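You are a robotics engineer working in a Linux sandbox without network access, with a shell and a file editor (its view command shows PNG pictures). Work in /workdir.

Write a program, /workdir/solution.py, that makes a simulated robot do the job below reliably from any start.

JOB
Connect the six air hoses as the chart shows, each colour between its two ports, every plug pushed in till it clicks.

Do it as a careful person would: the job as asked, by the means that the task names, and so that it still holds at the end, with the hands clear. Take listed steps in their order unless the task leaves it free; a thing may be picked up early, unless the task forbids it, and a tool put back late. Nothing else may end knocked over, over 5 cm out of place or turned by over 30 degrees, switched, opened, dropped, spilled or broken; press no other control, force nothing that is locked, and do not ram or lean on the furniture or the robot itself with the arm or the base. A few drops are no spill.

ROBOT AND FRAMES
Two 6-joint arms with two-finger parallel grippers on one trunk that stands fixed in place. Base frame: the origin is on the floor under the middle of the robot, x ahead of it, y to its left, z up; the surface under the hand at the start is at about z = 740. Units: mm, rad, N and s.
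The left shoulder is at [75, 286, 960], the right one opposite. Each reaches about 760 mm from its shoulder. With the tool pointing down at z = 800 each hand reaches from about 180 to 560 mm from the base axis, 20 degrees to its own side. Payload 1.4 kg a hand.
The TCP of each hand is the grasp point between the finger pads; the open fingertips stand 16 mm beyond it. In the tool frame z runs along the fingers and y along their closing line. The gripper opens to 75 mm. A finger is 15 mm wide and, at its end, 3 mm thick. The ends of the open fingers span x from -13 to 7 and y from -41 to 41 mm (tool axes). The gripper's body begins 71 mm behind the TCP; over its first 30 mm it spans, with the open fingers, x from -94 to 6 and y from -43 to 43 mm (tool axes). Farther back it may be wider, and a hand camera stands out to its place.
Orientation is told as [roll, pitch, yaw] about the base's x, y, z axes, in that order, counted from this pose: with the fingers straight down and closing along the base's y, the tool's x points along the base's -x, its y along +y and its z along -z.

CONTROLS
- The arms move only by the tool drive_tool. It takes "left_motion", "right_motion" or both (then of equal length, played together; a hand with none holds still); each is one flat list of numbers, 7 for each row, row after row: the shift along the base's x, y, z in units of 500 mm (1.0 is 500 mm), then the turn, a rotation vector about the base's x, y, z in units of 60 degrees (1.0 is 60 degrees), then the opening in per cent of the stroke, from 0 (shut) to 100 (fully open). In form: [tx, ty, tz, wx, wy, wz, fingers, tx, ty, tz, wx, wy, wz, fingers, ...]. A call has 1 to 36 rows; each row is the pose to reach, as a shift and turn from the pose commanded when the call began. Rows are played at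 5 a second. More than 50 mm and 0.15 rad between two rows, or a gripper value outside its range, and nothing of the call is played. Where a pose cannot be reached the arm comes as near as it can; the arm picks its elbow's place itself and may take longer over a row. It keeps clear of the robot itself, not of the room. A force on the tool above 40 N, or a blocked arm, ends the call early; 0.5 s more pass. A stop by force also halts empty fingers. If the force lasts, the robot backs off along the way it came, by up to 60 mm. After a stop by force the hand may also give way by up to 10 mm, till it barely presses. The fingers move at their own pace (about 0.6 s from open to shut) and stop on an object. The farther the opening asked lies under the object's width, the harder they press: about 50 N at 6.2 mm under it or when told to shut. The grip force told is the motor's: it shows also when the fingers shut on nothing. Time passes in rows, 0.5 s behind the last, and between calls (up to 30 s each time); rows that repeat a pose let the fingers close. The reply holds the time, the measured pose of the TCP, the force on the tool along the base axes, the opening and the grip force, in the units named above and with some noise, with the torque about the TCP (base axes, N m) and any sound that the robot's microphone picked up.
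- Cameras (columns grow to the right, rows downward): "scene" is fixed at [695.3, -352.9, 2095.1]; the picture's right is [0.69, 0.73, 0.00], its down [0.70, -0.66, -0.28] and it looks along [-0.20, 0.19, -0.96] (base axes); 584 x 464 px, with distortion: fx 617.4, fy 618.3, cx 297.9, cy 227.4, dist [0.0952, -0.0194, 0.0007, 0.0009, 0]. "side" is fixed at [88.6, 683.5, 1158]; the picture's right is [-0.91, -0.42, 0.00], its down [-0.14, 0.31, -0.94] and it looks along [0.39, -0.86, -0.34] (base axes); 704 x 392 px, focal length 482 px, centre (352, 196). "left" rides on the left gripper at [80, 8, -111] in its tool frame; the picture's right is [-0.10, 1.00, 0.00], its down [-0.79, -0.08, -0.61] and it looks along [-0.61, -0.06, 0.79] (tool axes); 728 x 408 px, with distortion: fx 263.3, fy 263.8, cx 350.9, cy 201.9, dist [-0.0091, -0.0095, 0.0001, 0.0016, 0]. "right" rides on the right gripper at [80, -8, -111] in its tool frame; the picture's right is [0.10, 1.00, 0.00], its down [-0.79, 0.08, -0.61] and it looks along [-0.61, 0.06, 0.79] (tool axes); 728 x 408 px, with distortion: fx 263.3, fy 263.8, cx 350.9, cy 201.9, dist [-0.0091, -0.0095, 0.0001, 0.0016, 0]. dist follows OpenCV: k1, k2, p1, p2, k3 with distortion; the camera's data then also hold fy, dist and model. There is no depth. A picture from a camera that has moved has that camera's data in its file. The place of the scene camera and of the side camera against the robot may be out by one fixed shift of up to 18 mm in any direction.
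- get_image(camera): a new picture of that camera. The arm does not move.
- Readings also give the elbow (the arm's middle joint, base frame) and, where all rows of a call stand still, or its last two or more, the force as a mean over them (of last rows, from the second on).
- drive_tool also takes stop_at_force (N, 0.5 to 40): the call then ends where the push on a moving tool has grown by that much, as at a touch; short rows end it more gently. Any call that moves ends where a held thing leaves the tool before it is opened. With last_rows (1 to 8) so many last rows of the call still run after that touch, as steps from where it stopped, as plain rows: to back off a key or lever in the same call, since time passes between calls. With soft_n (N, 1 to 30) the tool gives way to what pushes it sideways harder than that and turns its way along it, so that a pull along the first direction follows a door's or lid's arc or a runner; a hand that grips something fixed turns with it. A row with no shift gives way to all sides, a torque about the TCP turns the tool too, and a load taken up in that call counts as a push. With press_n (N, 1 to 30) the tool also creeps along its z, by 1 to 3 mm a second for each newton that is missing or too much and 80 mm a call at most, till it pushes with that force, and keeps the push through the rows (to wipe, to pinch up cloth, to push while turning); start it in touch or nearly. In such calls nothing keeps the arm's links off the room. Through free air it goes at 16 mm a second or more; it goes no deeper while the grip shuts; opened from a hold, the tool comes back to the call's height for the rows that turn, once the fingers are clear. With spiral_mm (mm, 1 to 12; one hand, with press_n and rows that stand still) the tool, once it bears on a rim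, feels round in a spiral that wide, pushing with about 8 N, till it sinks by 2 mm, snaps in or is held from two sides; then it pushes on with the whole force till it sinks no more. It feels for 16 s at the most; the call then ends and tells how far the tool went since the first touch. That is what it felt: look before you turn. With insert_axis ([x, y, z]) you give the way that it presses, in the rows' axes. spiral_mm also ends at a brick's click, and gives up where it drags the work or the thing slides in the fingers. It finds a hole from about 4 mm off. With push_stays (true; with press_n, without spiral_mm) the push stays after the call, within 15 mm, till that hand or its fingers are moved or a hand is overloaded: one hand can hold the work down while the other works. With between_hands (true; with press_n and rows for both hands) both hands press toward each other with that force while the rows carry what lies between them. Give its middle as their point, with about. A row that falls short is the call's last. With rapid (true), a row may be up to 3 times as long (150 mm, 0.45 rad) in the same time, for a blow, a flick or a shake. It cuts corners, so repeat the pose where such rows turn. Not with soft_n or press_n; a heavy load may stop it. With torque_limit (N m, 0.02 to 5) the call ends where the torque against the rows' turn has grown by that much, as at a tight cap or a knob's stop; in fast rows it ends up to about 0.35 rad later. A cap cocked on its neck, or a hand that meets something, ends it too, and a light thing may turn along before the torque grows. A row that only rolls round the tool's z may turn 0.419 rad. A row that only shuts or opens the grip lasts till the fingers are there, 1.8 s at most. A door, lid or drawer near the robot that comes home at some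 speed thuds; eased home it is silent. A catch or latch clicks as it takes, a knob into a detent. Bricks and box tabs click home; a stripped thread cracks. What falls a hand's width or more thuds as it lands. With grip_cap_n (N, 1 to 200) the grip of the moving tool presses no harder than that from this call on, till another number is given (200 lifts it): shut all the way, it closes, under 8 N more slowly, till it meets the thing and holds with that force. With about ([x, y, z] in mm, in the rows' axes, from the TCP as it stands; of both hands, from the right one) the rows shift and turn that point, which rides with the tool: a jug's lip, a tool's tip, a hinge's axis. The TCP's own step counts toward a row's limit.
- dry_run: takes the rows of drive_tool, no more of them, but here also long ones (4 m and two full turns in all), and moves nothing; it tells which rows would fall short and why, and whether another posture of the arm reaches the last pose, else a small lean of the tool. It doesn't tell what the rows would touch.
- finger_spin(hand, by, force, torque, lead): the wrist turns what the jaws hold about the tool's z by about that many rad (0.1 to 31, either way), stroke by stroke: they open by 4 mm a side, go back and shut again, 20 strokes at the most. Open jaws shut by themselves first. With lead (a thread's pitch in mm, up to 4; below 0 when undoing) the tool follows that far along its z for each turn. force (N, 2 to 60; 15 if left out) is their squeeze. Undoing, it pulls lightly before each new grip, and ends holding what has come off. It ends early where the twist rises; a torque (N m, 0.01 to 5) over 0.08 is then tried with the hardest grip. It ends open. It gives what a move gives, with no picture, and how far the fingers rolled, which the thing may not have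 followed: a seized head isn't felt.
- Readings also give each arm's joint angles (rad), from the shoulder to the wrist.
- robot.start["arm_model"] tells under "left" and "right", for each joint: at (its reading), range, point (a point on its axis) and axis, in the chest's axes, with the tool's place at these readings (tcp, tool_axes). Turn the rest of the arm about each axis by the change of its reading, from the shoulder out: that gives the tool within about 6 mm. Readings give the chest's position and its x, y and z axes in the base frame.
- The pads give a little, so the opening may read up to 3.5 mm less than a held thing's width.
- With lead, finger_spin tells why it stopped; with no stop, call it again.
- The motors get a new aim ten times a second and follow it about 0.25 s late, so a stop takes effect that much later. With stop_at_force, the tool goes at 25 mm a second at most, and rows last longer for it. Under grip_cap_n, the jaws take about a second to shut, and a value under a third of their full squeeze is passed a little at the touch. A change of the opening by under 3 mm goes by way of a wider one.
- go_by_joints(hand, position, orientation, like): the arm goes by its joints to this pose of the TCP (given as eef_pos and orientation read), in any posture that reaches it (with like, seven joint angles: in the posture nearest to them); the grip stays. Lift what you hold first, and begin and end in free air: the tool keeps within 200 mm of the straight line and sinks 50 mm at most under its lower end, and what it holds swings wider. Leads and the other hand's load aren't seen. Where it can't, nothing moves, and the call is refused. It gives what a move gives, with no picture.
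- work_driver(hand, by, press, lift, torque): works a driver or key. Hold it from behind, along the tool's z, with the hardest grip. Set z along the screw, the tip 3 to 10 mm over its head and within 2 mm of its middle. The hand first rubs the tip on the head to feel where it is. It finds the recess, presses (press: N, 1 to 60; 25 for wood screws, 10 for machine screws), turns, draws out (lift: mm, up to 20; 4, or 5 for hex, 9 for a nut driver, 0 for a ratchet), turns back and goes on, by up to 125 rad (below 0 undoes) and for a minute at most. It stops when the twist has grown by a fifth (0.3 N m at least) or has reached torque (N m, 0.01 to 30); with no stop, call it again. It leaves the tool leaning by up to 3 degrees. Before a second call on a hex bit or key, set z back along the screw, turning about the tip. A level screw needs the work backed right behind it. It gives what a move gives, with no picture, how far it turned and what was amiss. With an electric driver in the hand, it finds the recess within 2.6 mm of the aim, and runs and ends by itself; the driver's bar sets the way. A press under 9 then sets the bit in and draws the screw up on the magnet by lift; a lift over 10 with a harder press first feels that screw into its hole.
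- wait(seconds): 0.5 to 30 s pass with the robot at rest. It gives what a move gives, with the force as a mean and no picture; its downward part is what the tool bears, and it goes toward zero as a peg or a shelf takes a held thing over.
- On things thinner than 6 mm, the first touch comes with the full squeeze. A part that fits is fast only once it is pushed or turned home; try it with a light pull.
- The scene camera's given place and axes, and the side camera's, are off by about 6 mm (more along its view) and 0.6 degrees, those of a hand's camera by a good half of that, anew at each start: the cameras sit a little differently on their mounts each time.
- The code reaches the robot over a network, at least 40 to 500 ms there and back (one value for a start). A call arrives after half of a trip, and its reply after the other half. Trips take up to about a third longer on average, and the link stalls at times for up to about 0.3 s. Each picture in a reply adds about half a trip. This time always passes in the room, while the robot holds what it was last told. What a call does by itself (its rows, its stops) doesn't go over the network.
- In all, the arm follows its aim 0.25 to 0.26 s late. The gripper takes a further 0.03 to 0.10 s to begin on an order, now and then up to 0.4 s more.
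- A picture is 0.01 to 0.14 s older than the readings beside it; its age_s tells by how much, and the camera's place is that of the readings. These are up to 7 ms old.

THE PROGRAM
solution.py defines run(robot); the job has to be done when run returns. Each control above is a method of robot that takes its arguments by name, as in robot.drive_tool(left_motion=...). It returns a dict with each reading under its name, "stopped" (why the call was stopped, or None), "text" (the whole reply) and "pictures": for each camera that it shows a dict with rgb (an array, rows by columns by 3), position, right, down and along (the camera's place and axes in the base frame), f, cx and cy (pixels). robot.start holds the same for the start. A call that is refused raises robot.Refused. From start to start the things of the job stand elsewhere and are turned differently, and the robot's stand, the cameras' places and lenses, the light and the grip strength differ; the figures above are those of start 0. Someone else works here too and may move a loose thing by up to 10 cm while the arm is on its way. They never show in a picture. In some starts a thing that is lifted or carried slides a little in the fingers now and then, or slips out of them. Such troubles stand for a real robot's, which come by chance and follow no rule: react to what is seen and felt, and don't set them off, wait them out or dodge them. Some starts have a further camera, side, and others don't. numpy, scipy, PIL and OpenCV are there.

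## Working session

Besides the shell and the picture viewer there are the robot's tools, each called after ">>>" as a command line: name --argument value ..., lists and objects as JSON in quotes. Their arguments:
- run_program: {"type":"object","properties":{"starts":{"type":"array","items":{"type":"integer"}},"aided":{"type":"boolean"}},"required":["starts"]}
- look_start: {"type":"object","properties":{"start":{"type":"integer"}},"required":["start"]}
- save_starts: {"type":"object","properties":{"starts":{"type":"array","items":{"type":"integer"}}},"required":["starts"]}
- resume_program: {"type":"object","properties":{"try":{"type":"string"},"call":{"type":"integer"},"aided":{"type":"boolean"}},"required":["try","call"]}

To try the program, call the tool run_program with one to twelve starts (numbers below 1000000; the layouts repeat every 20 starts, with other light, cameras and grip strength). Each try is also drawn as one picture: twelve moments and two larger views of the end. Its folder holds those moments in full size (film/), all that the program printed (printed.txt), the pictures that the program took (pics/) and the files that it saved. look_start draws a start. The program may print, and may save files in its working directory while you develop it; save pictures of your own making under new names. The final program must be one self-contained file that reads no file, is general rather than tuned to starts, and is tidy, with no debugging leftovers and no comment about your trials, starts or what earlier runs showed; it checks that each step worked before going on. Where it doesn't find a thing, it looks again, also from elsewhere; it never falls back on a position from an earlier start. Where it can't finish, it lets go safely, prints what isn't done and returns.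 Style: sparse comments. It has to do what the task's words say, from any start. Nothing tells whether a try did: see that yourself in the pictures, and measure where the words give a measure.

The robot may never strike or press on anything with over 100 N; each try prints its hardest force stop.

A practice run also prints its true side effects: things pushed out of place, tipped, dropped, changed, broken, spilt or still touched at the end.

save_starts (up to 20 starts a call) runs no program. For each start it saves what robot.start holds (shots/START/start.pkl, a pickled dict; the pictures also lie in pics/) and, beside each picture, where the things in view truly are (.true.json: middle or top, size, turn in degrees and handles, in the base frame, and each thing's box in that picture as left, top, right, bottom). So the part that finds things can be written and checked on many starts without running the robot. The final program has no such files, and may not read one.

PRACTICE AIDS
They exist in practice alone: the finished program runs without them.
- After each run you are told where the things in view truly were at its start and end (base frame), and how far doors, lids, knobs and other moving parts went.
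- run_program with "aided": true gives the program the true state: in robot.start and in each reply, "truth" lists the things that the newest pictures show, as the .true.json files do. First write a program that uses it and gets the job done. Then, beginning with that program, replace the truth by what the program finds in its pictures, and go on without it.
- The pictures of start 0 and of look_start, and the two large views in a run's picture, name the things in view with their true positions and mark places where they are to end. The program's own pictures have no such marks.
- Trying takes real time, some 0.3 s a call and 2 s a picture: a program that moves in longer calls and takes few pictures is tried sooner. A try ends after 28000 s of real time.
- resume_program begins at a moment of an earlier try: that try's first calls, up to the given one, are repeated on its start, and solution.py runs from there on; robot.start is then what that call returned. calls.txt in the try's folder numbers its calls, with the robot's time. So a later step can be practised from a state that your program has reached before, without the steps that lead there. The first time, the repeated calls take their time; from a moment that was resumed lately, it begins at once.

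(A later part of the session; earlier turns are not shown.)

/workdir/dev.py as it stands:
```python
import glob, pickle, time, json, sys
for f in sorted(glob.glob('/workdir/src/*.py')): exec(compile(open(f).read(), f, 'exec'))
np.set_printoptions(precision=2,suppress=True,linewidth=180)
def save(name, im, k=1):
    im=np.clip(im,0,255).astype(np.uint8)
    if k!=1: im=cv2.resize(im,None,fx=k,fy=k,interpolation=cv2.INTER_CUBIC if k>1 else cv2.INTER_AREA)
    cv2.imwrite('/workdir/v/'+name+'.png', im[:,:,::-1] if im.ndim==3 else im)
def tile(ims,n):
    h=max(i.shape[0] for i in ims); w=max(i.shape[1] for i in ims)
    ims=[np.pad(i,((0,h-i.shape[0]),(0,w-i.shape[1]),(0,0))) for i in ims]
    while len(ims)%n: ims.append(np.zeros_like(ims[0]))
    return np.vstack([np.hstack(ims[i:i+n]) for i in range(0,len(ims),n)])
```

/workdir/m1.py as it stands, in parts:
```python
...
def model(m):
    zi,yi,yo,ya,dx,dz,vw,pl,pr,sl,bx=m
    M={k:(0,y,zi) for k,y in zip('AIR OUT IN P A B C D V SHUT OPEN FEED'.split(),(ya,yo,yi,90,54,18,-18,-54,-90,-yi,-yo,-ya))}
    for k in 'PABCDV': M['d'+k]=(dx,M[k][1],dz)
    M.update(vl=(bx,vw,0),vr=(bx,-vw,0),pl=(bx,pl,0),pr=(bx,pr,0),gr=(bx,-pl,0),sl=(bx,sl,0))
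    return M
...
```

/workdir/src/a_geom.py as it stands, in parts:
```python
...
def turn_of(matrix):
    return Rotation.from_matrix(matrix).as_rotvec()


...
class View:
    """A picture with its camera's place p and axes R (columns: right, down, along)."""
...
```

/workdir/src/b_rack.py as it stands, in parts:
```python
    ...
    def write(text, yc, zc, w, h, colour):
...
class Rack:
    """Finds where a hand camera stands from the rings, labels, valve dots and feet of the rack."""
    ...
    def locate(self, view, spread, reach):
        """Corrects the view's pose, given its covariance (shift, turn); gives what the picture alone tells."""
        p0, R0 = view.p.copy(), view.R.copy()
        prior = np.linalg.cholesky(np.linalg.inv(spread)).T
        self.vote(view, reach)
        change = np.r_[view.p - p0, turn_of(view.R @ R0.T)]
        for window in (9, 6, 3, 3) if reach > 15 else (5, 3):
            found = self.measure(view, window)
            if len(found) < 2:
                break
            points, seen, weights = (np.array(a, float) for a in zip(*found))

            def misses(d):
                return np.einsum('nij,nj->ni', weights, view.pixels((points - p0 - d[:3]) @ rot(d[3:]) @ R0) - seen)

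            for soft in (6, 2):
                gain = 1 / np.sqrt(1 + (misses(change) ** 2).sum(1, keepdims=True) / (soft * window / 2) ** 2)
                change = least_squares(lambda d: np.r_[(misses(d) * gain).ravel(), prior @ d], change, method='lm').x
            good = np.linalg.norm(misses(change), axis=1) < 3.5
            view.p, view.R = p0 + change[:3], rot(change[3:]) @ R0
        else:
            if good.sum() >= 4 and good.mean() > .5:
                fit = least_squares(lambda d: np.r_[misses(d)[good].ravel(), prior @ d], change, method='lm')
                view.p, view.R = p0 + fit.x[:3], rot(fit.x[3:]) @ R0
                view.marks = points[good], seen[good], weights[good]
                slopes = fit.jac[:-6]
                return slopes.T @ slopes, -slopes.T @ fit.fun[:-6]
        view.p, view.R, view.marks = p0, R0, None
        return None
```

```bash
cd /workdir; python3 - <<'EOF'
s=open('src/b_rack.py').read()
s=s.replace("""                slopes = fit.jac[:-6]
                return slopes.T @ slopes, -slopes.T @ fit.fun[:-6]""","""                return fit.jac[:-6].T @ fit.jac[:-6]""")
s=s.replace("gives what the picture alone tells.","gives the picture's information.")
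open('src/b_rack.py','w').write(s)
EOF
cat > src/d_hand.py <<'EOF'


RACK_GUESS = np.array([550., 0, 740])
STROKE = 75.
SLACK = np.array([.8, .8, 1.3, .002, .004, .002])


def attitude(pitch, yaw=0., roll=0.):
    """Tool axes with the fingers leaning forward by pitch; degrees."""
    return rot(np.radians(yaw) * EZ) @ rot(np.radians(roll) * EX) @ rot(-np.radians(pitch) * EY) @ DOWN


class Hand:
    """One arm. A Kalman filter learns from each picture how far its readings are off."""

    def __init__(self, robot, side, rack):
        self.robot, self.side, self.rack = robot, side, rack
        self.sign = 1 if side == 'left' else -1
        self.model = robot.start['arm_model'][side]
        self.reply = robot.start
        self.aim = self.read()
        self.opening = STROKE
        view = View(robot.start['pictures'][side])
        self.told_mount = self.aim[1].T @ (view.p - self.aim[0])
        self.mount_axes = self.aim[1].T @ view.R
        self.mount = self.told_mount.copy()
        # rack origin, joint offsets, sag, camera seat (shift, turn) and the slack of the present pose
        self.error = np.zeros(24)
        self.spread = np.diag(np.r_[40, 120, 3, [.025] * 6, [.02] * 3, [3.] * 3, [.006] * 3, SLACK] ** 2)
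        self.seen_from = self.aim[0]
        self.lost = True

    def read(self):
        return (np.array(self.reply[self.side + '_eef_pos'], float),
                Rotation.from_euler('xyz', self.reply[self.side + '_orientation']).as_matrix() @ DOWN)

    @property
    def width(self):
        return self.reply[self.side + '_gripper_width']

    @property
    def force(self):
        return np.array(self.reply[self.side + '_contact_force'], float)

    def slopes(self, camera, axes):
        """How the camera's shift and turn depend on the error terms."""
        R, t, joints, sag = np.eye(3), np.array(self.reply['chest position'], float), [], []
        for axis, point, rest, angle in zip(self.model['axis'], self.model['point'], self.model['at'],
                                            self.reply[self.side + '_joint angles']):
            if any(axis):
                axis, point = R @ axis, R @ point + t
                joints.append(np.r_[np.cross(axis, camera - point), axis])
                sag.append(joints[-1] * (axis @ np.cross(EZ, camera - point)) / 300)
                step = rot(axis * (angle - rest))
                R, t = step @ R, step @ (t - point) + point
        return np.c_[np.eye(6)[:, :3], np.array(joints).T, np.array(sag[1:4]).T, np.kron(np.eye(2), axes), np.eye(6)]

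    def pose(self):
        """Where the tool truly is, as well as that is known."""
        p, R = self.read()
        camera = p + R @ self.told_mount
        d = self.slopes(camera, R) @ self.error
        R = rot(d[3:]) @ R
        return camera - RACK_GUESS + d[:3] - R @ self.mount, R

    def loosen(self, share):
        keep = np.r_[np.ones(18), np.full(6, np.sqrt(1 - share))]
        self.error *= keep
        self.spread = self.spread * np.outer(keep, keep) + np.diag(np.r_[np.zeros(18), share * SLACK ** 2])

    def look(self):
        """A picture, placed in the rack frame, with the tool's pose as tcp and axes."""
        view = View(self.robot.get_image(camera=self.side)['pictures'][self.side])
        here = self.read()[0]
        self.loosen(min(1, .15 + np.linalg.norm(here - self.seen_from) / 100))
        self.seen_from = here
        J = self.slopes(view.p, view.R @ self.mount_axes.T)
        d, doubt = J @ self.error, J @ self.spread @ J.T
        p0, R0 = view.p, view.R = view.p - RACK_GUESS + d[:3], rot(d[3:]) @ view.R
        rough = np.sqrt(doubt[3:, 3:].trace()) > .012
        known = self.rack.locate(view, doubt, 190 if self.lost else 25 if rough else 4)
        if known is None and not self.lost and not rough:
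            known = self.rack.locate(view, doubt, 25)
        if known is not None:
            gain = self.spread @ J.T @ np.linalg.inv(doubt)
            self.error += gain @ np.r_[view.p - p0, turn_of(view.R @ R0.T)]
            self.spread -= gain @ (doubt - np.linalg.inv(np.linalg.inv(doubt) + known)) @ gain.T
            self.lost = False
        view.axes = view.R @ self.mount_axes.T
        view.tcp = view.p - view.axes @ self.mount
        view.width = self.width
        return view

    def to_aim(self, p, R):
        """The reading at which the tool would truly have this pose."""
        read_p, read_R = self.read()
        true_p, true_R = self.pose()
        return read_p + p - true_p, R @ true_R.T @ read_R

    def drive(self, aims, opening=None, step=35., hold=0, **options):
        """Plays rows through the aims, which are poses in the readings' terms."""
        if opening is not None:
            self.opening = opening
        path, (p0, R0) = [], self.aim
        for p, R in aims:
            turn = turn_of(R @ R0.T)
            count = max(1, int(np.ceil(max(np.linalg.norm(p - p0) / step, np.linalg.norm(turn) / .12))))
            path += [(p0 + (p - p0) * k / count, rot(turn * k / count) @ R0) for k in range(1, count + 1)]
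            p0, R0 = p, R
        path += path[-1:] * hold
        for first in range(0, len(path), 36):
            rows = [np.r_[(p - self.aim[0]) / 500, turn_of(R @ self.aim[1].T) * 3 / np.pi, self.opening / STROKE * 100]
                    for p, R in path[first:first + 36]]
            self.reply = self.robot.drive_tool(**{self.side + '_motion': np.ravel(rows).tolist()}, **options)
            self.aim = path[first + len(rows) - 1]
            if self.reply['stopped']:
                self.aim = self.read()
                return False
        return True

    def go(self, *poses, **options):
        return self.drive([self.to_aim(p, R) for p, R in poses], **options)

    def shift(self, by, turn=np.zeros(3), **options):
        return self.drive([(self.aim[0] + by, rot(turn) @ self.aim[1])], **options)
EOF
cat > dbg.py <<'EOF'


import pickle, time
LOG = []
np.set_printoptions(precision=1, suppress=True, linewidth=200)
def rpy(R): return np.degrees(Rotation.from_matrix(R @ DOWN).as_euler('xyz'))
_look, _drive = Hand.look, Hand.drive
def look(self, *a, **k):
    t = time.process_time()
    v = _look(self, *a, **k)
    LOG.append(dict(n=len(LOG), side=self.side, rgb=cv2.imencode('.png', v.rgb.astype(np.uint8))[1], view={k: x for k, x in v.__dict__.items() if k != 'rgb'}, mount=self.mount.copy(),
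                    reply={k: x for k, x in self.reply.items() if k not in ('pictures', 'arm_model')}, filled=set(self.rack.filled), error=self.error.copy(), tag=TAG[0], truth=TRUTH[0]))
    print('  look', len(LOG) - 1, 'call', CALLS[0], self.side, 'marks', None if v.marks is None else len(v.marks[0]), 'tcp', v.tcp, rpy(v.axes), 'slack', self.error[18:21], self.error[21:] * 57.3, 'cpu %.1f' % (time.process_time() - t))
    return v
def drive(self, aims, *a, **k):
    ok = _drive(self, aims, *a, **k)
    r = self.reply; p, R = self.pose()
    extra = [l for l in r['text'].split('\n') if not l.startswith(('left_', 'right_', 'chest', 'clock', 'left joints', 'right joints'))]
    print('  drive call', CALLS[0], 't=%.1f' % r['clock'], self.side, 'at', p, rpy(R), 'lag', aims[-1][0] - self.read()[0], 'F', self.force, 'w', self.width, r[self.side + '_finger_force'], k or '', r['stopped'] or '', extra or '')
    return ok
Hand.look, Hand.drive = look, drive
TAG = ['']; CALLS = [0]; TRUTH = [None]
class Spy:
    def __init__(s, r): s._r = r
    def __getattr__(s, n):
        f = getattr(s._r, n)
        if n not in ('drive_tool', 'get_image', 'wait', 'dry_run', 'go_by_joints'): return f
        def g(**k):
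            out = f(**k); CALLS[0] += 1
            if out.get('truth'): TRUTH[0] = out['truth']
            return out
        return g
_run = run
def run(robot):
    try:
        _run(Spy(robot))
    finally:
        pickle.dump(LOG, open('log.pkl', 'wb'))
EOF
cat > exp1.py <<'EOF'


def run(robot):
    rack = Rack()
    hands = [Hand(robot, s, rack) for s in ('left', 'right')]
    for h in hands:
        h.drive([(np.array([330, 330. * h.sign, 1000]), attitude(0))], opening=0)
    for h in hands:
        s = h.sign
        TAG[0] = 'first'
        h.drive([(np.array([400, 120. * s, 900]), attitude(20))]); h.look()
        TAG[0] = 'survey'
        h.go((np.array([-230, 60. * s, 200]), attitude(0))); h.look()
        h.go((np.array([-230, 260. * s, 200]), attitude(0))); h.look()
        TAG[0] = 'fingers'
        h.go((np.array([-130, 260. * s, 130]), attitude(10))); h.look()
        for o in (25, 50, 75):
            h.shift(np.zeros(3), opening=o, hold=2); h.look()
        TAG[0] = 'touch'
        h.go((np.array([-25, 380. * s, 70]), attitude(28, -10 * s)), opening=25)
        h.go((np.array([-25, 380. * s, 30]), attitude(28, -10 * s))); h.look()
        h.shift(np.array([0, 0, -30.]), step=3, stop_at_force=7); h.look()
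        h.shift(np.zeros(3), hold=2)
        h.shift(np.array([0, 0, -3.]), hold=2); h.look()
        h.shift(np.array([0, 0, -3.]), hold=2); h.look()
        TAG[0] = 'steps'
        h.go((np.array([-50, 300. * s, 50]), attitude(28)))
        for d in ([0, 1, 0],) * 3 + ([0, -1, 0],) * 4 + ([0, 0, 1],) * 3 + ([0, 0, -1],) * 4:
            h.shift(np.array(d, float))
        h.look()
        h.drive([(np.array([330, 330. * h.sign, 1000]), attitude(0))], opening=0)
EOF
cat src/*.py exp1.py dbg.py > solution.py
```

```text
(no output)
```

>>> run_program --starts '[1,4,7,14]' --aided true

```text
start 1: the program ran to its end; ended at 108 s after 84 calls; force stops 0; side effects: none; picture: runs/003_start1/film.png
truly, at the start (base frame, mm): red air hose middle [393.0, 273.0, 744.0]; red hose plug middle [497.0, 231.0, 747.0], turned -94.0 degrees; red hose plug middle [502.0, 301.0, 747.0], turned -94.0 degrees; blue air hose middle [304.0, 109.0, 744.0]; blue hose plug middle [415.0, 89.0, 747.0], turned -82.0 degrees; blue hose plug middle [405.0, 159.0, 747.0], turned -82.0 degrees; black air hose middle [348.0, -68.0, 744.0]; black hose plug middle [455.0, -82.0, 747.0], turned -80.0 degrees; black hose plug middle [453.0, -38.0, 747.0], turned -91.0 degrees; blue air hose middle [400.0, -24.0, 749.0]; blue hose plug middle [488.0, -72.0, 747.0], turned 74.0 degrees; blue hose plug middle [461.0, -106.0, 759.0], turned 26.0 degrees; black air hose middle [344.0, -232.0, 746.0]; black hose plug middle [439.0, -174.0, 747.0], turned -76.0 degrees; black hose plug middle [454.0, -228.0, 748.0], turned -71.0 degrees; yellow air hose middle [409.0, -284.0, 750.0]
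truly, at the end (base frame, mm): red air hose middle [392.0, 271.0, 744.0]; red hose plug middle [497.0, 231.0, 747.0], turned -94.0 degrees; red hose plug middle [497.0, 280.0, 747.0], turned -106.0 degrees; blue air hose middle [304.0, 109.0, 744.0]; blue hose plug middle [415.0, 89.0, 747.0], turned -82.0 degrees; blue hose plug middle [405.0, 159.0, 747.0], turned -82.0 degrees; black air hose middle [348.0, -68.0, 744.0]; black hose plug middle [455.0, -82.0, 747.0], turned -80.0 degrees; black hose plug middle [453.0, -38.0, 747.0], turned -91.0 degrees; blue air hose middle [400.0, -24.0, 749.0]; blue hose plug middle [488.0, -72.0, 747.0], turned 74.0 degrees; blue hose plug middle [461.0, -106.0, 759.0], turned 26.0 degrees; black air hose middle [344.0, -232.0, 746.0]; black hose plug middle [439.0, -174.0, 747.0], turned -76.0 degrees; black hose plug middle [454.0, -228.0, 748.0], turned -71.0 degrees; yellow air hose middle [409.0, -284.0, 750.0]
0.1] [ 0.  -0.3 -0.1] cpu 0.1
  drive call 66 t=86.7 right at [ -24.4 -378.3   12.7] [ -0.2 -29.    9.5] lag [ 0.2 -0.8 -4.1] F [-4.7  0.1 13. ] w 25.2 0.1 {'hold': 2}  
  look 22 call 67 right marks 13 tcp [ -24.5 -378.7   13.2] [ -0.2 -29.2   9.5] slack [0.3 0.3 0.2] [ 0.  -0.3 -0.1] cpu 0.1
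  drive call 68 t=88.8 right at [ -48.3 -300.8   47.1] [ -0.8 -27.    1.1] lag [-2.  -0.1  2.5] F [ 3.7 -0.1 -0.8] w 25.2 0.2   
  drive call 69 t=89.9 right at [ -48.2 -299.3   47.2] [ -0.8 -27.    1.1] lag [-2.2 -0.7  2.3] F [ 2.  -0.8 -1.6] w 25.2 0.0   
  drive call 70 t=91.0 right at [ -48.2 -298.8   47.2] [ -0.8 -27.    1.1] lag [-2.2 -0.2  2.3] F [ 2.6 -0.3 -2. ] w 25.2 0.0   
  drive call 71 t=92.1 right at [ -48.5 -297.4   48.5] [ -0.8 -27.    1.1] lag [-1.9 -0.6  1. ] F [ 3.  -0.6 -1.2] w 25.2 0.1   
  drive call 72 t=93.2 right at [ -48.8 -298.2   48.5] [ -0.8 -27.    1. ] lag [-1.6 -0.8  1.1] F [ 2.1  0.1 -0.7] w 25.2 0.2   
  drive call 73 t=94.3 right at [ -48.9 -299.6   48.6] [ -0.8 -27.    0.8] lag [-1.4 -0.4  0.9] F [-0.1  0.7 -0.7] w 25.2 0.1   
  drive call 74 t=95.5 right at [ -49.2 -300.    48.6] [ -0.8 -27.    0.8] lag [-1.1 -0.9  1. ] F [ 1.5  0.3 -0.4] w 25.2 0.1   
  drive call 75 t=96.6 right at [ -49.7 -301.1   48.6] [ -0.7 -26.9   0.6] lag [-0.6 -0.8  1. ] F [ 1.2  0.3 -1.1] w 25.2 0.1   
  drive call 76 t=97.7 right at [ -48.3 -301.5   49.8] [ -0.7 -26.9   0.6] lag [-2.  -0.4  0.7] F [-0.8  0.7 -1.8] w 25.2 0.0   
  drive call 77 t=98.8 right at [ -48.3 -301.5   50.1] [ -0.8 -26.9   0.6] lag [-2.  -0.4  1.4] F [ 1.8  0.1 -1.2] w 25.2 0.0   
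  drive call 78 t=99.9 right at [ -48.5 -301.4   50.7] [ -0.7 -26.8   0.6] lag [-1.8 -0.5  1.9] F [-0.3 -0.4 -1.3] w 25.2 0.0   
  drive call 79 t=101.0 right at [ -48.5 -301.5   50.7] [ -0.7 -26.8   0.6] lag [-1.8 -0.4  0.8] F [ 1.5  0.6 -0.7] w 25.2 0.0   
  drive call 80 t=102.1 right at [ -48.8 -301.5   50.5] [ -0.7 -26.8   0.6] lag [-1.5 -0.4  0.1] F [ 2.3 -0.8  0.1] w 25.2 0.0   
  drive call 81 t=103.2 right at [ -49.4 -302.2   50.2] [ -0.7 -26.7   0.5] lag [-0.9  0.3 -0.6] F [ 1.2 -0.5  1.3] w 25.2 0.1   
  drive call 82 t=104.3 right at [ -50.5 -301.7   49. ] [ -0.7 -26.6   0.6] lag [ 0.2 -0.2 -0.4] F [-0.5 -0.4  1.2] w 25.2 0.2   
  look 23 call 83 right marks 18 tcp [ -51.8 -301.4   47.4] [ -0.6 -26.5   0.7] slack [-0.2 -0.  -0.2] [ 0.  -0.1  0.1] cpu 0.1
  drive call 84 t=107.5 right at [-210.  -279.5  257.5] [ 2.2  1.7 -1.3] lag [0.2 0.2 1.9] F [-0.7  0.3 -0.9] w 0.0 37.1 {'opening': 0}

start 4: the program ran to its end; ended at 88 s after 84 calls; force stops 0; side effects: none; picture: runs/003_start4/film.png
truly, at the start (base frame, mm): red air hose middle [334.0, 248.0, 744.0]; red hose plug middle [444.0, 226.0, 747.0], turned -83.0 degrees; red hose plug middle [436.0, 295.0, 747.0], turned -83.0 degrees; blue air hose middle [337.0, 127.0, 744.0]; blue hose plug middle [444.0, 96.0, 747.0], turned -88.0 degrees; blue hose plug middle [442.0, 166.0, 747.0], turned -88.0 degrees; black air hose middle [306.0, -6.0, 744.0]; black hose plug middle [415.0, -32.0, 747.0], turned -86.0 degrees; black hose plug middle [410.0, 37.0, 747.0], turned -86.0 degrees; blue air hose middle [342.0, -115.0, 744.0]; blue hose plug middle [451.0, -87.0, 747.0], turned -94.0 degrees; blue hose plug middle [447.0, -156.0, 747.0], turned -94.0 degrees; black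 air hose middle [297.0, -203.0, 744.0]; black hose plug middle [409.0, -196.0, 747.0], turned -105.0 degrees; black hose plug middle [391.0, -264.0, 747.0], turned -105.0 degrees; yellow air hose middle [333.0, -332.0, 744.0]
truly, at the end (base frame, mm): red air hose middle [334.0, 248.0, 744.0]; red hose plug middle [444.0, 226.0, 747.0], turned -83.0 degrees; red hose plug middle [436.0, 295.0, 747.0], turned -83.0 degrees; blue air hose middle [337.0, 127.0, 744.0]; blue hose plug middle [444.0, 96.0, 747.0], turned -88.0 degrees; blue hose plug middle [442.0, 166.0, 747.0], turned -88.0 degrees; black air hose middle [306.0, -6.0, 744.0]; black hose plug middle [415.0, -32.0, 747.0], turned -86.0 degrees; black hose plug middle [410.0, 37.0, 747.0], turned -86.0 degrees; blue air hose middle [342.0, -115.0, 744.0]; blue hose plug middle [451.0, -87.0, 747.0], turned -94.0 degrees; blue hose plug middle [447.0, -156.0, 747.0], turned -94.0 degrees; black air hose middle [297.0, -203.0, 744.0]; black hose plug middle [409.0, -196.0, 747.0], turned -105.0 degrees; black hose plug middle [391.0, -264.0, 747.0], turned -105.0 degrees; yellow air hose middle [333.0, -332.0, 744.0]
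0.4 -0.6] [-0.  -0.3 -0. ] cpu 0.1
  drive call 66 t=71.2 right at [ -24.5 -377.7   15.3] [ -0.  -28.7   9.7] lag [-0.8  0.6 -4.1] F [-6.9 -0.1 14.8] w 24.9 0.5 {'hold': 2}  
  look 22 call 67 right marks 13 tcp [ -24.2 -377.8   15.9] [ -0.  -28.9   9.7] slack [ 0.2  0.1 -0.1] [ 0.  -0.3 -0.1] cpu 0.1
  drive call 68 t=72.9 right at [ -47.3 -298.3   50.9] [ -0.  -28.7   0.5] lag [-2.4 -1.9 -0.3] F [ 3.7 -0.3 -1.7] w 24.9 0.0   
  drive call 69 t=73.8 right at [ -47.3 -297.3   50.9] [ -0.  -28.7   0.5] lag [-2.4 -1.9 -0.3] F [ 0.9  0.  -0.6] w 24.9 0.0   
  drive call 70 t=74.7 right at [ -47.9 -297.5   50.1] [ -0.  -28.5   0.5] lag [-1.8 -0.7  0.5] F [ 0.5 -1.2  0.6] w 24.9 0.0   
  drive call 71 t=75.6 right at [ -48.  -297.5   50.1] [ -0.  -28.5   0.5] lag [-1.7  0.3  0.5] F [ 0.9 -0.5  0.4] w 24.9 0.1   
  drive call 72 t=76.5 right at [ -48.  -298.6   50.3] [ -0.  -28.5   0.4] lag [-1.7  0.4  0.3] F [ 0.5  0.8 -0.6] w 24.9 0.1   
  drive call 73 t=77.3 right at [ -48.3 -299.7   50.3] [  0.1 -28.5   0.3] lag [-1.4  0.5  0.3] F [ 1.1  1.1 -0.1] w 24.9 0.1   
  drive call 74 t=78.3 right at [ -49.7 -300.7   49.8] [  0.1 -28.4   0.1] lag [0.  0.5 0.8] F [ 1.3  0.2 -0.8] w 24.9 0.1   
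  drive call 75 t=79.2 right at [ -48.9 -301.7   50.1] [  0.1 -28.4  -0. ] lag [-0.8  0.5  0.5] F [-0.8  0.7 -1.6] w 24.9 0.1   
  drive call 76 t=80.1 right at [ -48.8 -301.5   50.3] [ -0.  -28.5   0.1] lag [-0.9  0.3  1.3] F [ 0.1  0.2 -1.8] w 24.9 0.0   
  drive call 77 t=81.0 right at [ -47.8 -302.4   51.3] [ -0.  -28.5   0.1] lag [-1.9  1.2  1.3] F [-0.6  0.  -0.9] w 24.9 0.1   
  drive call 78 t=81.9 right at [ -47.9 -302.8   52.9] [ -0.  -28.7  -0. ] lag [-1.8  1.6  0.7] F [ 0.8  0.4 -0.7] w 24.9 0.0   
  drive call 79 t=82.8 right at [ -48.3 -302.3   52.2] [ -0.  -28.5   0.1] lag [-1.4  1.1  0.4] F [-0.2 -0.7  0.4] w 24.9 0.1   
  drive call 80 t=83.7 right at [ -48.4 -302.2   51.8] [ -0.  -28.5   0.1] lag [-1.3  1.  -0.2] F [-1.  -0.5  0.2] w 24.9 0.1   
  drive call 81 t=84.5 right at [ -48.5 -301.9   51.7] [ -0.  -28.5   0.1] lag [-1.2  0.7 -1.1] F [0.2 0.1 1.4] w 24.9 0.1   
  drive call 82 t=85.5 right at [ -49.  -301.7   50.4] [ -0.  -28.4   0.1] lag [-0.7  0.5 -0.8] F [-0.2 -0.3  1.4] w 24.9 0.1   
  look 23 call 83 right marks 18 tcp [ -50.3 -301.1   48.9] [  0.  -28.2   0.2] slack [-0.3  0.  -0.5] [ 0.  -0.1  0.1] cpu 0.1
  drive call 84 t=88.0 right at [-162.1 -282.6  261.9] [-0.4  0.2  0.6] lag [-1.6  1.2  0.1] F [ 0.2  0.2 -0.5] w 0.0 43.5 {'opening': 0}

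start 7: the program ran to its end; ended at 111 s after 84 calls; force stops 0; side effects: none; picture: runs/003_start7/film.png
truly, at the start (base frame, mm): red air hose middle [260.0, 194.0, 743.0]; red hose plug middle [356.0, 234.0, 747.0], turned 97.0 degrees; red hose plug middle [362.0, 215.0, 747.0], turned 118.0 degrees; blue air hose middle [376.0, 206.0, 744.0]; blue hose plug middle [466.0, 138.0, 747.0], turned -109.0 degrees; blue hose plug middle [489.0, 205.0, 747.0], turned -109.0 degrees; black air hose middle [352.0, 56.0, 744.0]; black hose plug middle [442.0, -15.0, 747.0], turned -111.0 degrees; black hose plug middle [462.0, 51.0, 747.0], turned -111.0 degrees; blue air hose middle [354.0, -75.0, 744.0]; blue hose plug middle [465.0, -59.0, 747.0], turned -100.0 degrees; blue hose plug middle [453.0, -128.0, 747.0], turned -100.0 degrees; black air hose middle [337.0, -248.0, 744.0]; black hose plug middle [444.0, -212.0, 747.0], turned -89.0 degrees; black hose plug middle [444.0, -282.0, 747.0], turned -89.0 degrees; yellow air hose middle [393.0, -394.0, 744.0]
truly, at the end (base frame, mm): red air hose middle [260.0, 194.0, 743.0]; red hose plug middle [356.0, 234.0, 747.0], turned 97.0 degrees; red hose plug middle [362.0, 215.0, 747.0], turned 118.0 degrees; blue air hose middle [376.0, 206.0, 744.0]; blue hose plug middle [466.0, 138.0, 747.0], turned -109.0 degrees; blue hose plug middle [489.0, 205.0, 747.0], turned -109.0 degrees; black air hose middle [352.0, 56.0, 744.0]; black hose plug middle [442.0, -15.0, 747.0], turned -111.0 degrees; black hose plug middle [462.0, 51.0, 747.0], turned -111.0 degrees; blue air hose middle [354.0, -75.0, 744.0]; blue hose plug middle [465.0, -59.0, 747.0], turned -100.0 degrees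; blue hose plug middle [453.0, -128.0, 747.0], turned -100.0 degrees; black air hose middle [337.0, -248.0, 744.0]; black hose plug middle [444.0, -212.0, 747.0], turned -89.0 degrees; black hose plug middle [444.0, -282.0, 747.0], turned -89.0 degrees; yellow air hose middle [392.0, -391.0, 744.0]
 0.  -0.3 -0.1] cpu 0.1
  drive call 66 t=89.5 right at [ -23.9 -380.4   14.7] [  0.2 -29.2   9.3] lag [ 0.5 -0.5 -4.2] F [-2.8 -0.8 11.8] w 25.2 0.1 {'hold': 2}  
  look 22 call 67 right marks 15 tcp [ -23.9 -380.6   14.8] [  0.  -29.3   9.4] slack [0.  0.2 0.1] [ 0.  -0.3 -0.1] cpu 0.1
  drive call 68 t=91.8 right at [ -47.3 -299.2   48.2] [ -0.1 -27.5   0.7] lag [-2.3 -0.5  1.6] F [ 3.3 -1.  -1.3] w 25.2 0.1   
  drive call 69 t=92.9 right at [ -48.2 -298.6   47.9] [  0.  -27.4   0.7] lag [-1.4 -0.1  2. ] F [ 2.1 -0.4 -0.1] w 25.2 0.0   
  drive call 70 t=94.0 right at [ -48.9 -297.5   47.4] [  0.  -27.3   0.6] lag [-0.7 -0.2  2.5] F [ 1.7 -0.6 -0.7] w 25.2 0.0   
  drive call 71 t=95.2 right at [ -49.6 -297.1   48.3] [  0.  -27.3   0.7] lag [-0.   0.4  1.6] F [ 3.3 -0.4 -0.5] w 25.2 0.0   
  drive call 72 t=96.3 right at [ -49.6 -297.    48.4] [  0.  -27.3   0.7] lag [-0.  -0.7  1.5] F [ 1.  -1.5 -1.2] w 25.2 0.1   
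  drive call 73 t=97.4 right at [ -49.6 -298.1   49.3] [  0.  -27.4   0.6] lag [ 0.1 -0.6  0.6] F [ 2.4 -0.3 -2.7] w 25.2 0.0   
  drive call 74 t=98.6 right at [ -49.6 -298.4   49.2] [  0.  -27.4   0.4] lag [ 0.1 -1.3  0.7] F [ 1.5  0.1 -0.6] w 25.2 0.1   
  drive call 75 t=99.7 right at [ -50.2 -299.8   48.7] [  0.  -27.3   0.3] lag [ 0.7 -0.9  1.2] F [ 1.6 -0.8  0.3] w 25.2 0.1   
  drive call 76 t=100.8 right at [ -50.3 -299.7   49.2] [  0.  -27.3   0.3] lag [ 0.8 -1.   1.7] F [ 0.7 -0.6 -2.2] w 25.2 0.1   
  drive call 77 t=102.0 right at [ -48.5 -300.2   50.4] [  0.  -27.4   0.3] lag [-1.  -0.5  1.5] F [-1.5 -0.1 -0.9] w 25.2 0.3   
  drive call 78 t=103.1 right at [ -49.  -300.5   51.3] [  0.  -27.4   0.3] lag [-0.5 -0.2  1.6] F [-2.   0.1 -0.2] w 25.2 0.0   
  drive call 79 t=104.2 right at [ -48.7 -300.7   51.4] [  0.  -27.4   0.3] lag [-0.8  0.   0.4] F [ 1.5  0.2 -0.8] w 25.2 0.1   
  drive call 80 t=105.3 right at [ -48.7 -300.4   51.1] [  0.  -27.4   0.3] lag [-0.8 -0.3 -0.2] F [-1.3  0.6  0.6] w 25.2 0.1   
  drive call 81 t=106.5 right at [ -49.  -299.8   50.1] [  0.  -27.3   0.3] lag [-0.5 -0.9 -0.3] F [-1.4 -0.7  0.4] w 25.2 0.1   
  drive call 82 t=107.6 right at [ -49.4 -300.2   48.7] [  0.  -27.2   0.3] lag [-0.1 -0.5  0.2] F [-1.3 -0.4  0.7] w 25.2 0.1   
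  look 23 call 83 right marks 18 tcp [ -49.8 -299.    47.5] [ -0.  -27.    0.6] slack [ 0.1  0.7 -0.1] [ 0.  -0.1  0.1] cpu 0.1
  drive call 84 t=110.9 right at [-207.4 -274.1  256.7] [ 1.4  0.5 -0. ] lag [-0.5 -1.3  3.5] F [-0.6  0.3 -0.8] w 0.0 41.5 {'opening': 0}

start 14: the program ran to its end; ended at 92 s after 84 calls; force stops 0; side effects: none; picture: runs/003_start14/film.png
truly, at the start (base frame, mm): red air hose middle [308.0, 344.0, 749.0]; red hose plug middle [416.0, 362.0, 748.0], turned -61.0 degrees; red hose plug middle [392.0, 418.0, 747.0], turned -66.0 degrees; blue air hose middle [314.0, 321.0, 744.0]; blue hose plug middle [382.0, 233.0, 747.0], turned -122.0 degrees; blue hose plug middle [428.0, 297.0, 747.0], turned -119.0 degrees; black air hose middle [332.0, 116.0, 744.0]; black hose plug middle [442.0, 111.0, 747.0], turned -74.0 degrees; black hose plug middle [427.0, 176.0, 747.0], turned -76.0 degrees; blue air hose middle [301.0, 11.0, 746.0]; blue hose plug middle [404.0, 16.0, 747.0], turned 103.0 degrees; blue hose plug middle [397.0, -19.0, 749.0], turned 61.0 degrees; black air hose middle [321.0, -138.0, 749.0]; black hose plug middle [383.0, -44.0, 748.0], turned -54.0 degrees; black hose plug middle [435.0, -110.0, 747.0], turned -59.0 degrees; yellow air hose middle [338.0, -132.0, 744.0]
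truly, at the end (base frame, mm): red air hose middle [308.0, 344.0, 749.0]; red hose plug middle [416.0, 362.0, 748.0], turned -61.0 degrees; red hose plug middle [392.0, 418.0, 747.0], turned -66.0 degrees; blue air hose middle [314.0, 321.0, 744.0]; blue hose plug middle [382.0, 233.0, 747.0], turned -122.0 degrees; blue hose plug middle [428.0, 297.0, 747.0], turned -119.0 degrees; black air hose middle [332.0, 116.0, 744.0]; black hose plug middle [442.0, 111.0, 747.0], turned -74.0 degrees; black hose plug middle [427.0, 176.0, 747.0], turned -76.0 degrees; blue air hose middle [301.0, 11.0, 746.0]; blue hose plug middle [404.0, 16.0, 747.0], turned 103.0 degrees; blue hose plug middle [397.0, -19.0, 749.0], turned 61.0 degrees; black air hose middle [321.0, -138.0, 749.0]; black hose plug middle [383.0, -44.0, 748.0], turned -54.0 degrees; black hose plug middle [435.0, -110.0, 747.0], turned -59.0 degrees; yellow air hose middle [338.0, -132.0, 744.0]
  0.3] [ 0.  -0.3 -0.1] cpu 0.1
  drive call 66 t=74.2 right at [ -24.5 -379.2   14.6] [  0.1 -28.9   9.6] lag [ 0.4 -1.  -4.2] F [-8.8 -0.7 18.6] w 25.2 0.0 {'hold': 2}  
  look 22 call 67 right marks 15 tcp [ -24.5 -379.7   14.5] [  0.1 -29.    9.5] slack [ 0.4 -0.1  0.6] [ 0.1 -0.3 -0.1] cpu 0.1
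  drive call 68 t=76.0 right at [ -48.9 -303.2   48.3] [ -2.  -27.3   1.4] lag [-0.8  0.1  1.4] F [ 0.2 -0.2 -1.8] w 25.2 0.1   
  drive call 69 t=76.9 right at [ -48.5 -301.9   48.8] [ -1.9 -27.3   1.5] lag [-1.1 -0.2  0.9] F [-0.4 -0.2 -1.6] w 25.2 0.2   
  drive call 70 t=77.8 right at [ -48.6 -300.5   48.9] [ -1.9 -27.3   1.5] lag [-1.  -0.6  0.8] F [-0.6 -0.2 -2.8] w 25.2 0.1   
  drive call 71 t=78.7 right at [ -48.6 -299.4   49.1] [ -1.9 -27.3   1.5] lag [-1.  -0.8  0.6] F [-1.2 -1.7 -0.8] w 25.2 0.0   
  drive call 72 t=79.7 right at [ -48.6 -299.3   49.1] [ -1.9 -27.3   1.5] lag [-1.  -1.9  0.5] F [-0.8  0.2  0. ] w 25.2 0.1   
  drive call 73 t=80.6 right at [ -48.4 -300.9   48.9] [ -1.9 -27.4   1.3] lag [-1.2 -1.2  0.8] F [1.  0.7 0.8] w 25.2 0.1   
  drive call 74 t=81.5 right at [ -48.  -301.9   49.2] [ -1.9 -27.3   1.1] lag [-1.6 -1.2  0.4] F [ 1.5  0.2 -0.7] w 25.2 0.0   
  drive call 75 t=82.4 right at [ -48.5 -302.6   48.9] [ -1.9 -27.3   1.1] lag [-1.1 -1.5  0.8] F [ 1.2  0.4 -0.5] w 25.2 0.1   
  drive call 76 t=83.4 right at [ -48.8 -302.6   49.4] [ -1.9 -27.3   1.1] lag [-0.9 -1.5  1.3] F [ 0.8  0.2 -1.4] w 25.2 0.1   
  drive call 77 t=84.3 right at [ -48.7 -302.7   49.9] [ -1.9 -27.3   1. ] lag [-1.  -1.4  1.8] F [ 0.8  0.2 -1.7] w 25.2 0.0   
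  drive call 78 t=85.2 right at [ -48.3 -302.6   52. ] [ -1.9 -27.4   1. ] lag [-1.4 -1.5  0.6] F [ 3.1  0.2 -1.9] w 25.2 0.1   
  drive call 79 t=86.1 right at [ -48.6 -303.3   51.7] [ -1.9 -27.4   1. ] lag [-1.1 -0.8 -0.1] F [ 1.9  1.  -0.8] w 25.2 0.1   
  drive call 80 t=87.0 right at [ -49.7 -303.5   50.7] [ -1.9 -27.3   1.1] lag [ 0.1 -0.6  0. ] F [-0.9  0.1  0.2] w 25.2 0.0   
  drive call 81 t=88.0 right at [ -49.5 -303.6   49.9] [ -2.  -27.2   1. ] lag [-0.1 -0.5 -0.2] F [-2.2 -0.1  0.3] w 25.2 0.0   
  drive call 82 t=88.9 right at [ -49.6 -303.5   49. ] [ -2.  -27.2   1. ] lag [ 0.  -0.6 -0.3] F [-1.2 -0.2  0.4] w 25.2 0.1   
  look 23 call 83 right marks 17 tcp [ -50.7 -302.6   46.4] [ -1.8 -27.    1.3] slack [-0.1  0.3 -0.5] [ 0.1 -0.1  0.1] cpu 0.1
  drive call 84 t=91.7 right at [-157.2 -423.4  259. ] [ 1.3  3.2 -1.1] lag [-0.8 -0.2  0.4] F [-3.1  1.4 -0.8] w 0.0 42.6 {'opening': 0}
```

```bash
cd /workdir; python3 - <<'EOF'
s=open('dbg.py').read()
s=s.replace("LOG = []\n","LOG = []\n_out = open('debug.txt', 'w')\n_print = print\ndef print(*a):\n    _print(*a, file=_out, flush=True)\n    if not str(a[0]).startswith(' '): _print(*a)\n")
open('dbg.py','w').write(s)
EOF
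head -24 runs/003_start4/printed.txt | cut -c1-210; for s in 1 7 14; do grep -E "look (0|1|2|8|12|13|14|20) " runs/003_start$s/printed.txt | cut -c1-140; done
cat >> dev.py <<'EOF'
def load(run):
    L=pickle.load(open(f'/workdir/runs/{run}/log.pkl','rb')); out=[]
    for l in L:
        v=View.__new__(View); v.__dict__.update(l['view']); v.rgb=cv2.imdecode(l['rgb'],1).astype(np.float32); v.log=l; out.append(v)
    return out
def up(v): return np.ascontiguousarray(v.rgb[::-1,::-1])
EOF
python3 -c "
exec(open('dev.py').read())
V=load('003_start1'); W=load('003_start14')
save('a',tile([up(V[i]) for i in (1,2,13,14,3,8)]+[up(W[i]) for i in (2,13)],2))"
```

```text
  drive call 1 t=2.5 left at [-220.7  330.7  258.4] [ 0.3 -0.2  0.3] lag [ 0.7 -0.7  1.6] F [-3.   0.7 -1.4] w 0.0 42.6 {'opening': 0}  
  drive call 2 t=4.4 right at [-221.2 -328.8  258.1] [-0.1  0.  -0.2] lag [ 1.2 -1.2  1.9] F [-2.8  0.2 -2.2] w 0.0 43.4 {'opening': 0}  
  drive call 3 t=6.5 left at [-150.4  122.4  159.9] [ -0.1 -19.6   0. ] lag [ 0.4 -2.4  0.1] F [-2.9  1.8 -1. ] w 0.0 41.8   
  look 0 call 4 left marks 37 tcp [-96.3 173.7 158.7] [  0.3 -18.1  -1. ] slack [0.  0.  0.2] [ 0.  0. -0.] cpu 0.9
  drive call 5 t=9.6 left at [-227.1   63.4  202.3] [ 0.7 -0.4 -0.2] lag [-2.1 -1.2 -0.7] F [-2.1  3.1 -0.6] w 0.0 42.7   
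  look 1 call 6 left marks 26 tcp [-223.9   62.3  202.8] [ 0.6 -0.8 -0.2] slack [ 0.3 -0.1  0. ] [ 0.  -0.2 -0. ] cpu 0.1
  drive call 7 t=11.8 left at [-232.8  257.7  202.7] [-0.2  0.2  0. ] lag [ 0.8 -0.7 -2.6] F [ 1.8 -0.9  1.3] w 0.0 43.1   
  look 2 call 8 left marks 30 tcp [-232.2  259.9  203.2] [-0.1  0.   0.2] slack [-0.   0.3 -0.1] [ 0.  -0.1  0.1] cpu 0.1
  drive call 9 t=13.7 left at [-132.4  259.6  130.2] [-0.1 -9.7  0.3] lag [ 1.   0.1 -1.2] F [-1.1  0.4  1.5] w 0.0 42.9   
  look 3 call 10 left marks 33 tcp [-134.   258.2  130.7] [-0.2 -9.5  0.1] slack [-0.5 -0.5  0.5] [-0.   0.1 -0.1] cpu 0.1
  drive call 11 t=15.6 left at [-133.3  258.7  131. ] [-0.2 -9.4 -0.2] lag [ 0.2 -0.5 -1.5] F [-1.9  0.2  0. ] w 24.9 0.0 {'opening': 25, 'hold': 2}  
  look 4 call 12 left marks 31 tcp [-133.4  258.9  130.9] [-0.2 -9.4 -0.1] slack [-0.5 -0.3  0.7] [ 0.   0.1 -0. ] cpu 0.1
  drive call 13 t=17.5 left at [-133.3  258.7  130.4] [-0.1 -9.3 -0.2] lag [ 0.1 -0.2 -0.6] F [-1.4  0.   0. ] w 50.1 0.0 {'opening': 50, 'hold': 2}  
  look 5 call 14 left marks 32 tcp [-133.4  258.8  130.1] [-0.1 -9.4 -0.2] slack [-0.5 -0.2  0.5] [ 0.   0.1 -0. ] cpu 0.1
  drive call 15 t=19.4 left at [-133.3  258.9  129.7] [-0.1 -9.6 -0.2] lag [-0.  -0.2 -0.1] F [ 1.7 -0.8 -0.5] w 75.0 0.1 {'opening': 75, 'hold': 2}  
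  look 6 call 16 left marks 32 tcp [-133.   258.8  128.9] [-0.2 -9.5 -0.2] slack [-0.3 -0.2 -0.1] [ 0.   0.1 -0. ] cpu 0.1
  drive call 17 t=21.4 left at [-26.5 380.1  65.5] [ -0.5 -27.7  -9.7] lag [ 0.  -2.9  2.7] F [-2.8 -0.3  0.6] w 25.2 0.1 {'opening': 25}  
  drive call 18 t=22.5 left at [-23.4 381.1  28.1] [ -0.1 -27.8  -9.8] lag [-2.1 -1.2  2.2] F [-1.   0.3  1.6] w 25.2 0.0   
  look 7 call 19 left marks 11 tcp [-22.3 383.2  26.2] [ -0.1 -28.3  -9.7] slack [ 0.   0.3 -0.9] [-0.  -0.1  0. ] cpu 0.1
  drive call 20 t=24.9 left at [-24.2 383.4  15.7] [ -0.2 -28.2  -9.6] lag [ -0.5  -1.5 -17. ] F [0.  0.3 1.7] w 25.2 0.1 {'step': 3, 'stop_at_force': 7} stopped in row 7 (left hand): the force on the tool chan
  look 8 call 21 left marks 12 tcp [-23.8 383.2  15.1] [ -0.1 -28.5  -9.7] slack [-0.1 -0.  -1. ] [-0.  -0.2  0. ] cpu 0.1
  drive call 22 t=26.5 left at [-24.2 382.3  15.4] [ -0.1 -28.4  -9.8] lag [0.  0.7 0.4] F [-2.7  0.5  3. ] w 25.2 0.1 {'hold': 2}  
  drive call 23 t=27.8 left at [-24.4 382.9  15. ] [ -0.1 -28.3  -9.7] lag [ 0.2  0.1 -2.2] F [-3.9  0.3  8.5] w 25.2 0.1 {'hold': 2}  
  look 9 call 24 left marks 12 tcp [-23.7 383.1  15. ] [ -0.1 -28.5  -9.7] slack [-0.  -0.1 -0.8] [-0.  -0.2  0. ] cpu 0.1
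  look 0 call 4 left marks 40 tcp [-145.9  173.2  158.4] [  0.9 -19.4  -0.2] slack [0.  0.  0.1] [0. 0. 0.] cpu 0.9
  look 1 call 6 left marks 24 tcp [-228.2   61.9  199.9] [ 0.5 -0.8 -0.1] slack [ 0.2 -0.2 -0.2] [ 0.1 -0.1 -0. ] cpu 0.1
  look 2 call 8 left marks 34 tcp [-231.   261.2  203.2] [0.  0.5 0.5] slack [ 0.1  0.2 -0.3] [ 0.  -0.   0.1] cpu 0.1
  look 8 call 21 left marks 10 tcp [-23.  379.6  14.6] [ -0.1 -28.3  -9.9] slack [ 0.2  0.  -0.6] [-0.  -0.2  0. ] cpu 0.1
  look 12 call 45 right marks 38 tcp [-145.8  -74.6  157.3] [  1.2 -17.7  -1.7] slack [0.  0.  0.1] [ 0.  0. -0.] cpu 0.9
  look 13 call 47 right marks 24 tcp [-228.3  -61.2  201.5] [-0.7 -0.5 -0.5] slack [ 0.3 -0.2 -0.5] [-0.  -0.1 -0.1] cpu 0.1
  look 14 call 49 right marks 32 tcp [-232.5 -256.8  201.4] [ 1.  -0.9 -0.8] slack [-0.1 -0.2  0.2] [ 0. -0. -0.] cpu 0.1
  look 20 call 62 right marks 14 tcp [ -24.9 -379.    13.2] [  0.1 -29.3   9.4] slack [ 0.1  0.6 -0.5] [-0.  -0.2 -0.1] cpu 0.1
  look 0 call 4 left marks 40 tcp [-150.5  177.5  160.5] [ -0.1 -16.6  -2.5] slack [0.  0.  0.3] [-0.   0.1 -0. ] cpu 0.9
  look 1 call 6 left marks 23 tcp [-224.7   64.1  204.6] [ 1.2 -0.2  0. ] slack [ 0.3 -0.3 -0. ] [ 0. -0.  0.] cpu 0.1
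  look 2 call 8 left marks 33 tcp [-230.4  256.9  200.2] [-1.  -0.   0.3] slack [0.1 0.1 0.3] [-0. -0.  0.] cpu 0.1
  look 8 call 21 left marks 12 tcp [-25.7 380.6  17.9] [ -0.3 -28.4  -9.9] slack [-0.1  0.  -1.1] [ 0.  -0.2 -0.1] cpu 0.1
  look 12 call 45 right marks 38 tcp [-142.1  -67.2  161.5] [  1.  -18.9  -0.9] slack [0. 0. 0.] [ 0.  0. -0.] cpu 0.9
  look 13 call 47 right marks 24 tcp [-225.6  -63.2  198.7] [-0.5 -0.3 -0.5] slack [ 0.3 -0.1 -0.4] [-0.  -0.  -0.1] cpu 0.1
  look 14 call 49 right marks 32 tcp [-228.5 -262.1  201.7] [-0.1 -0.5 -0.8] slack [-0.2 -0.1  0.5] [-0.  0. -0.] cpu 0.1
  look 20 call 62 right marks 14 tcp [ -24.3 -381.    15.1] [ -0.  -29.    9.4] slack [-0.1  0.4 -0.5] [ 0.  -0.2 -0.1] cpu 0.1
  look 0 call 4 left marks 41 tcp [-97.8  30.1 157.1] [  3.1 -17.1  -2.4] slack [ 0.  -0.   0.3] [ 0.  0. -0.] cpu 0.9
  look 1 call 6 left marks 24 tcp [-225.8   63.7  203.4] [ 0.5 -0.4  0.3] slack [0.3 0.1 0.1] [ 0.  -0.1  0.1] cpu 0.1
  look 2 call 8 left marks 30 tcp [-232.2  251.3  199.6] [-2.   1.1  0.6] slack [-0.1  0.1 -0.2] [-0.  -0.   0.1] cpu 0.1
  look 8 call 21 left marks 11 tcp [-23.3 378.8  15.7] [ -0.2 -28.5 -10. ] slack [ 0.2 -0.1 -0.8] [ 0.  -0.1  0. ] cpu 0.1
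  look 12 call 45 right marks 7 tcp [-106.  -219.6  157.3] [ -0.9 -19.6  -0.8] slack [ 0. -0. -0.] [-0.  0. -0.] cpu 0.9
  look 13 call 47 right marks 23 tcp [-208.9  -66.1  199.7] [-1.   2.5 -1.2] slack [-0.2 -0.4 -0.4] [ 0.1  0.2 -0.2] cpu 0.3
  look 14 call 49 right marks 30 tcp [-233.4 -257.7  203. ] [ 0.7  0.4 -0.5] slack [ 0.2 -0.3 -0.1] [ 0.  -0.  -0.2] cpu 0.1
  look 20 call 62 right marks 15 tcp [ -25.  -380.2   14.8] [  0.2 -28.8   9.3] slack [ 0.   0.4 -0.2] [ 0.  -0.2 -0. ] cpu 0.1
```

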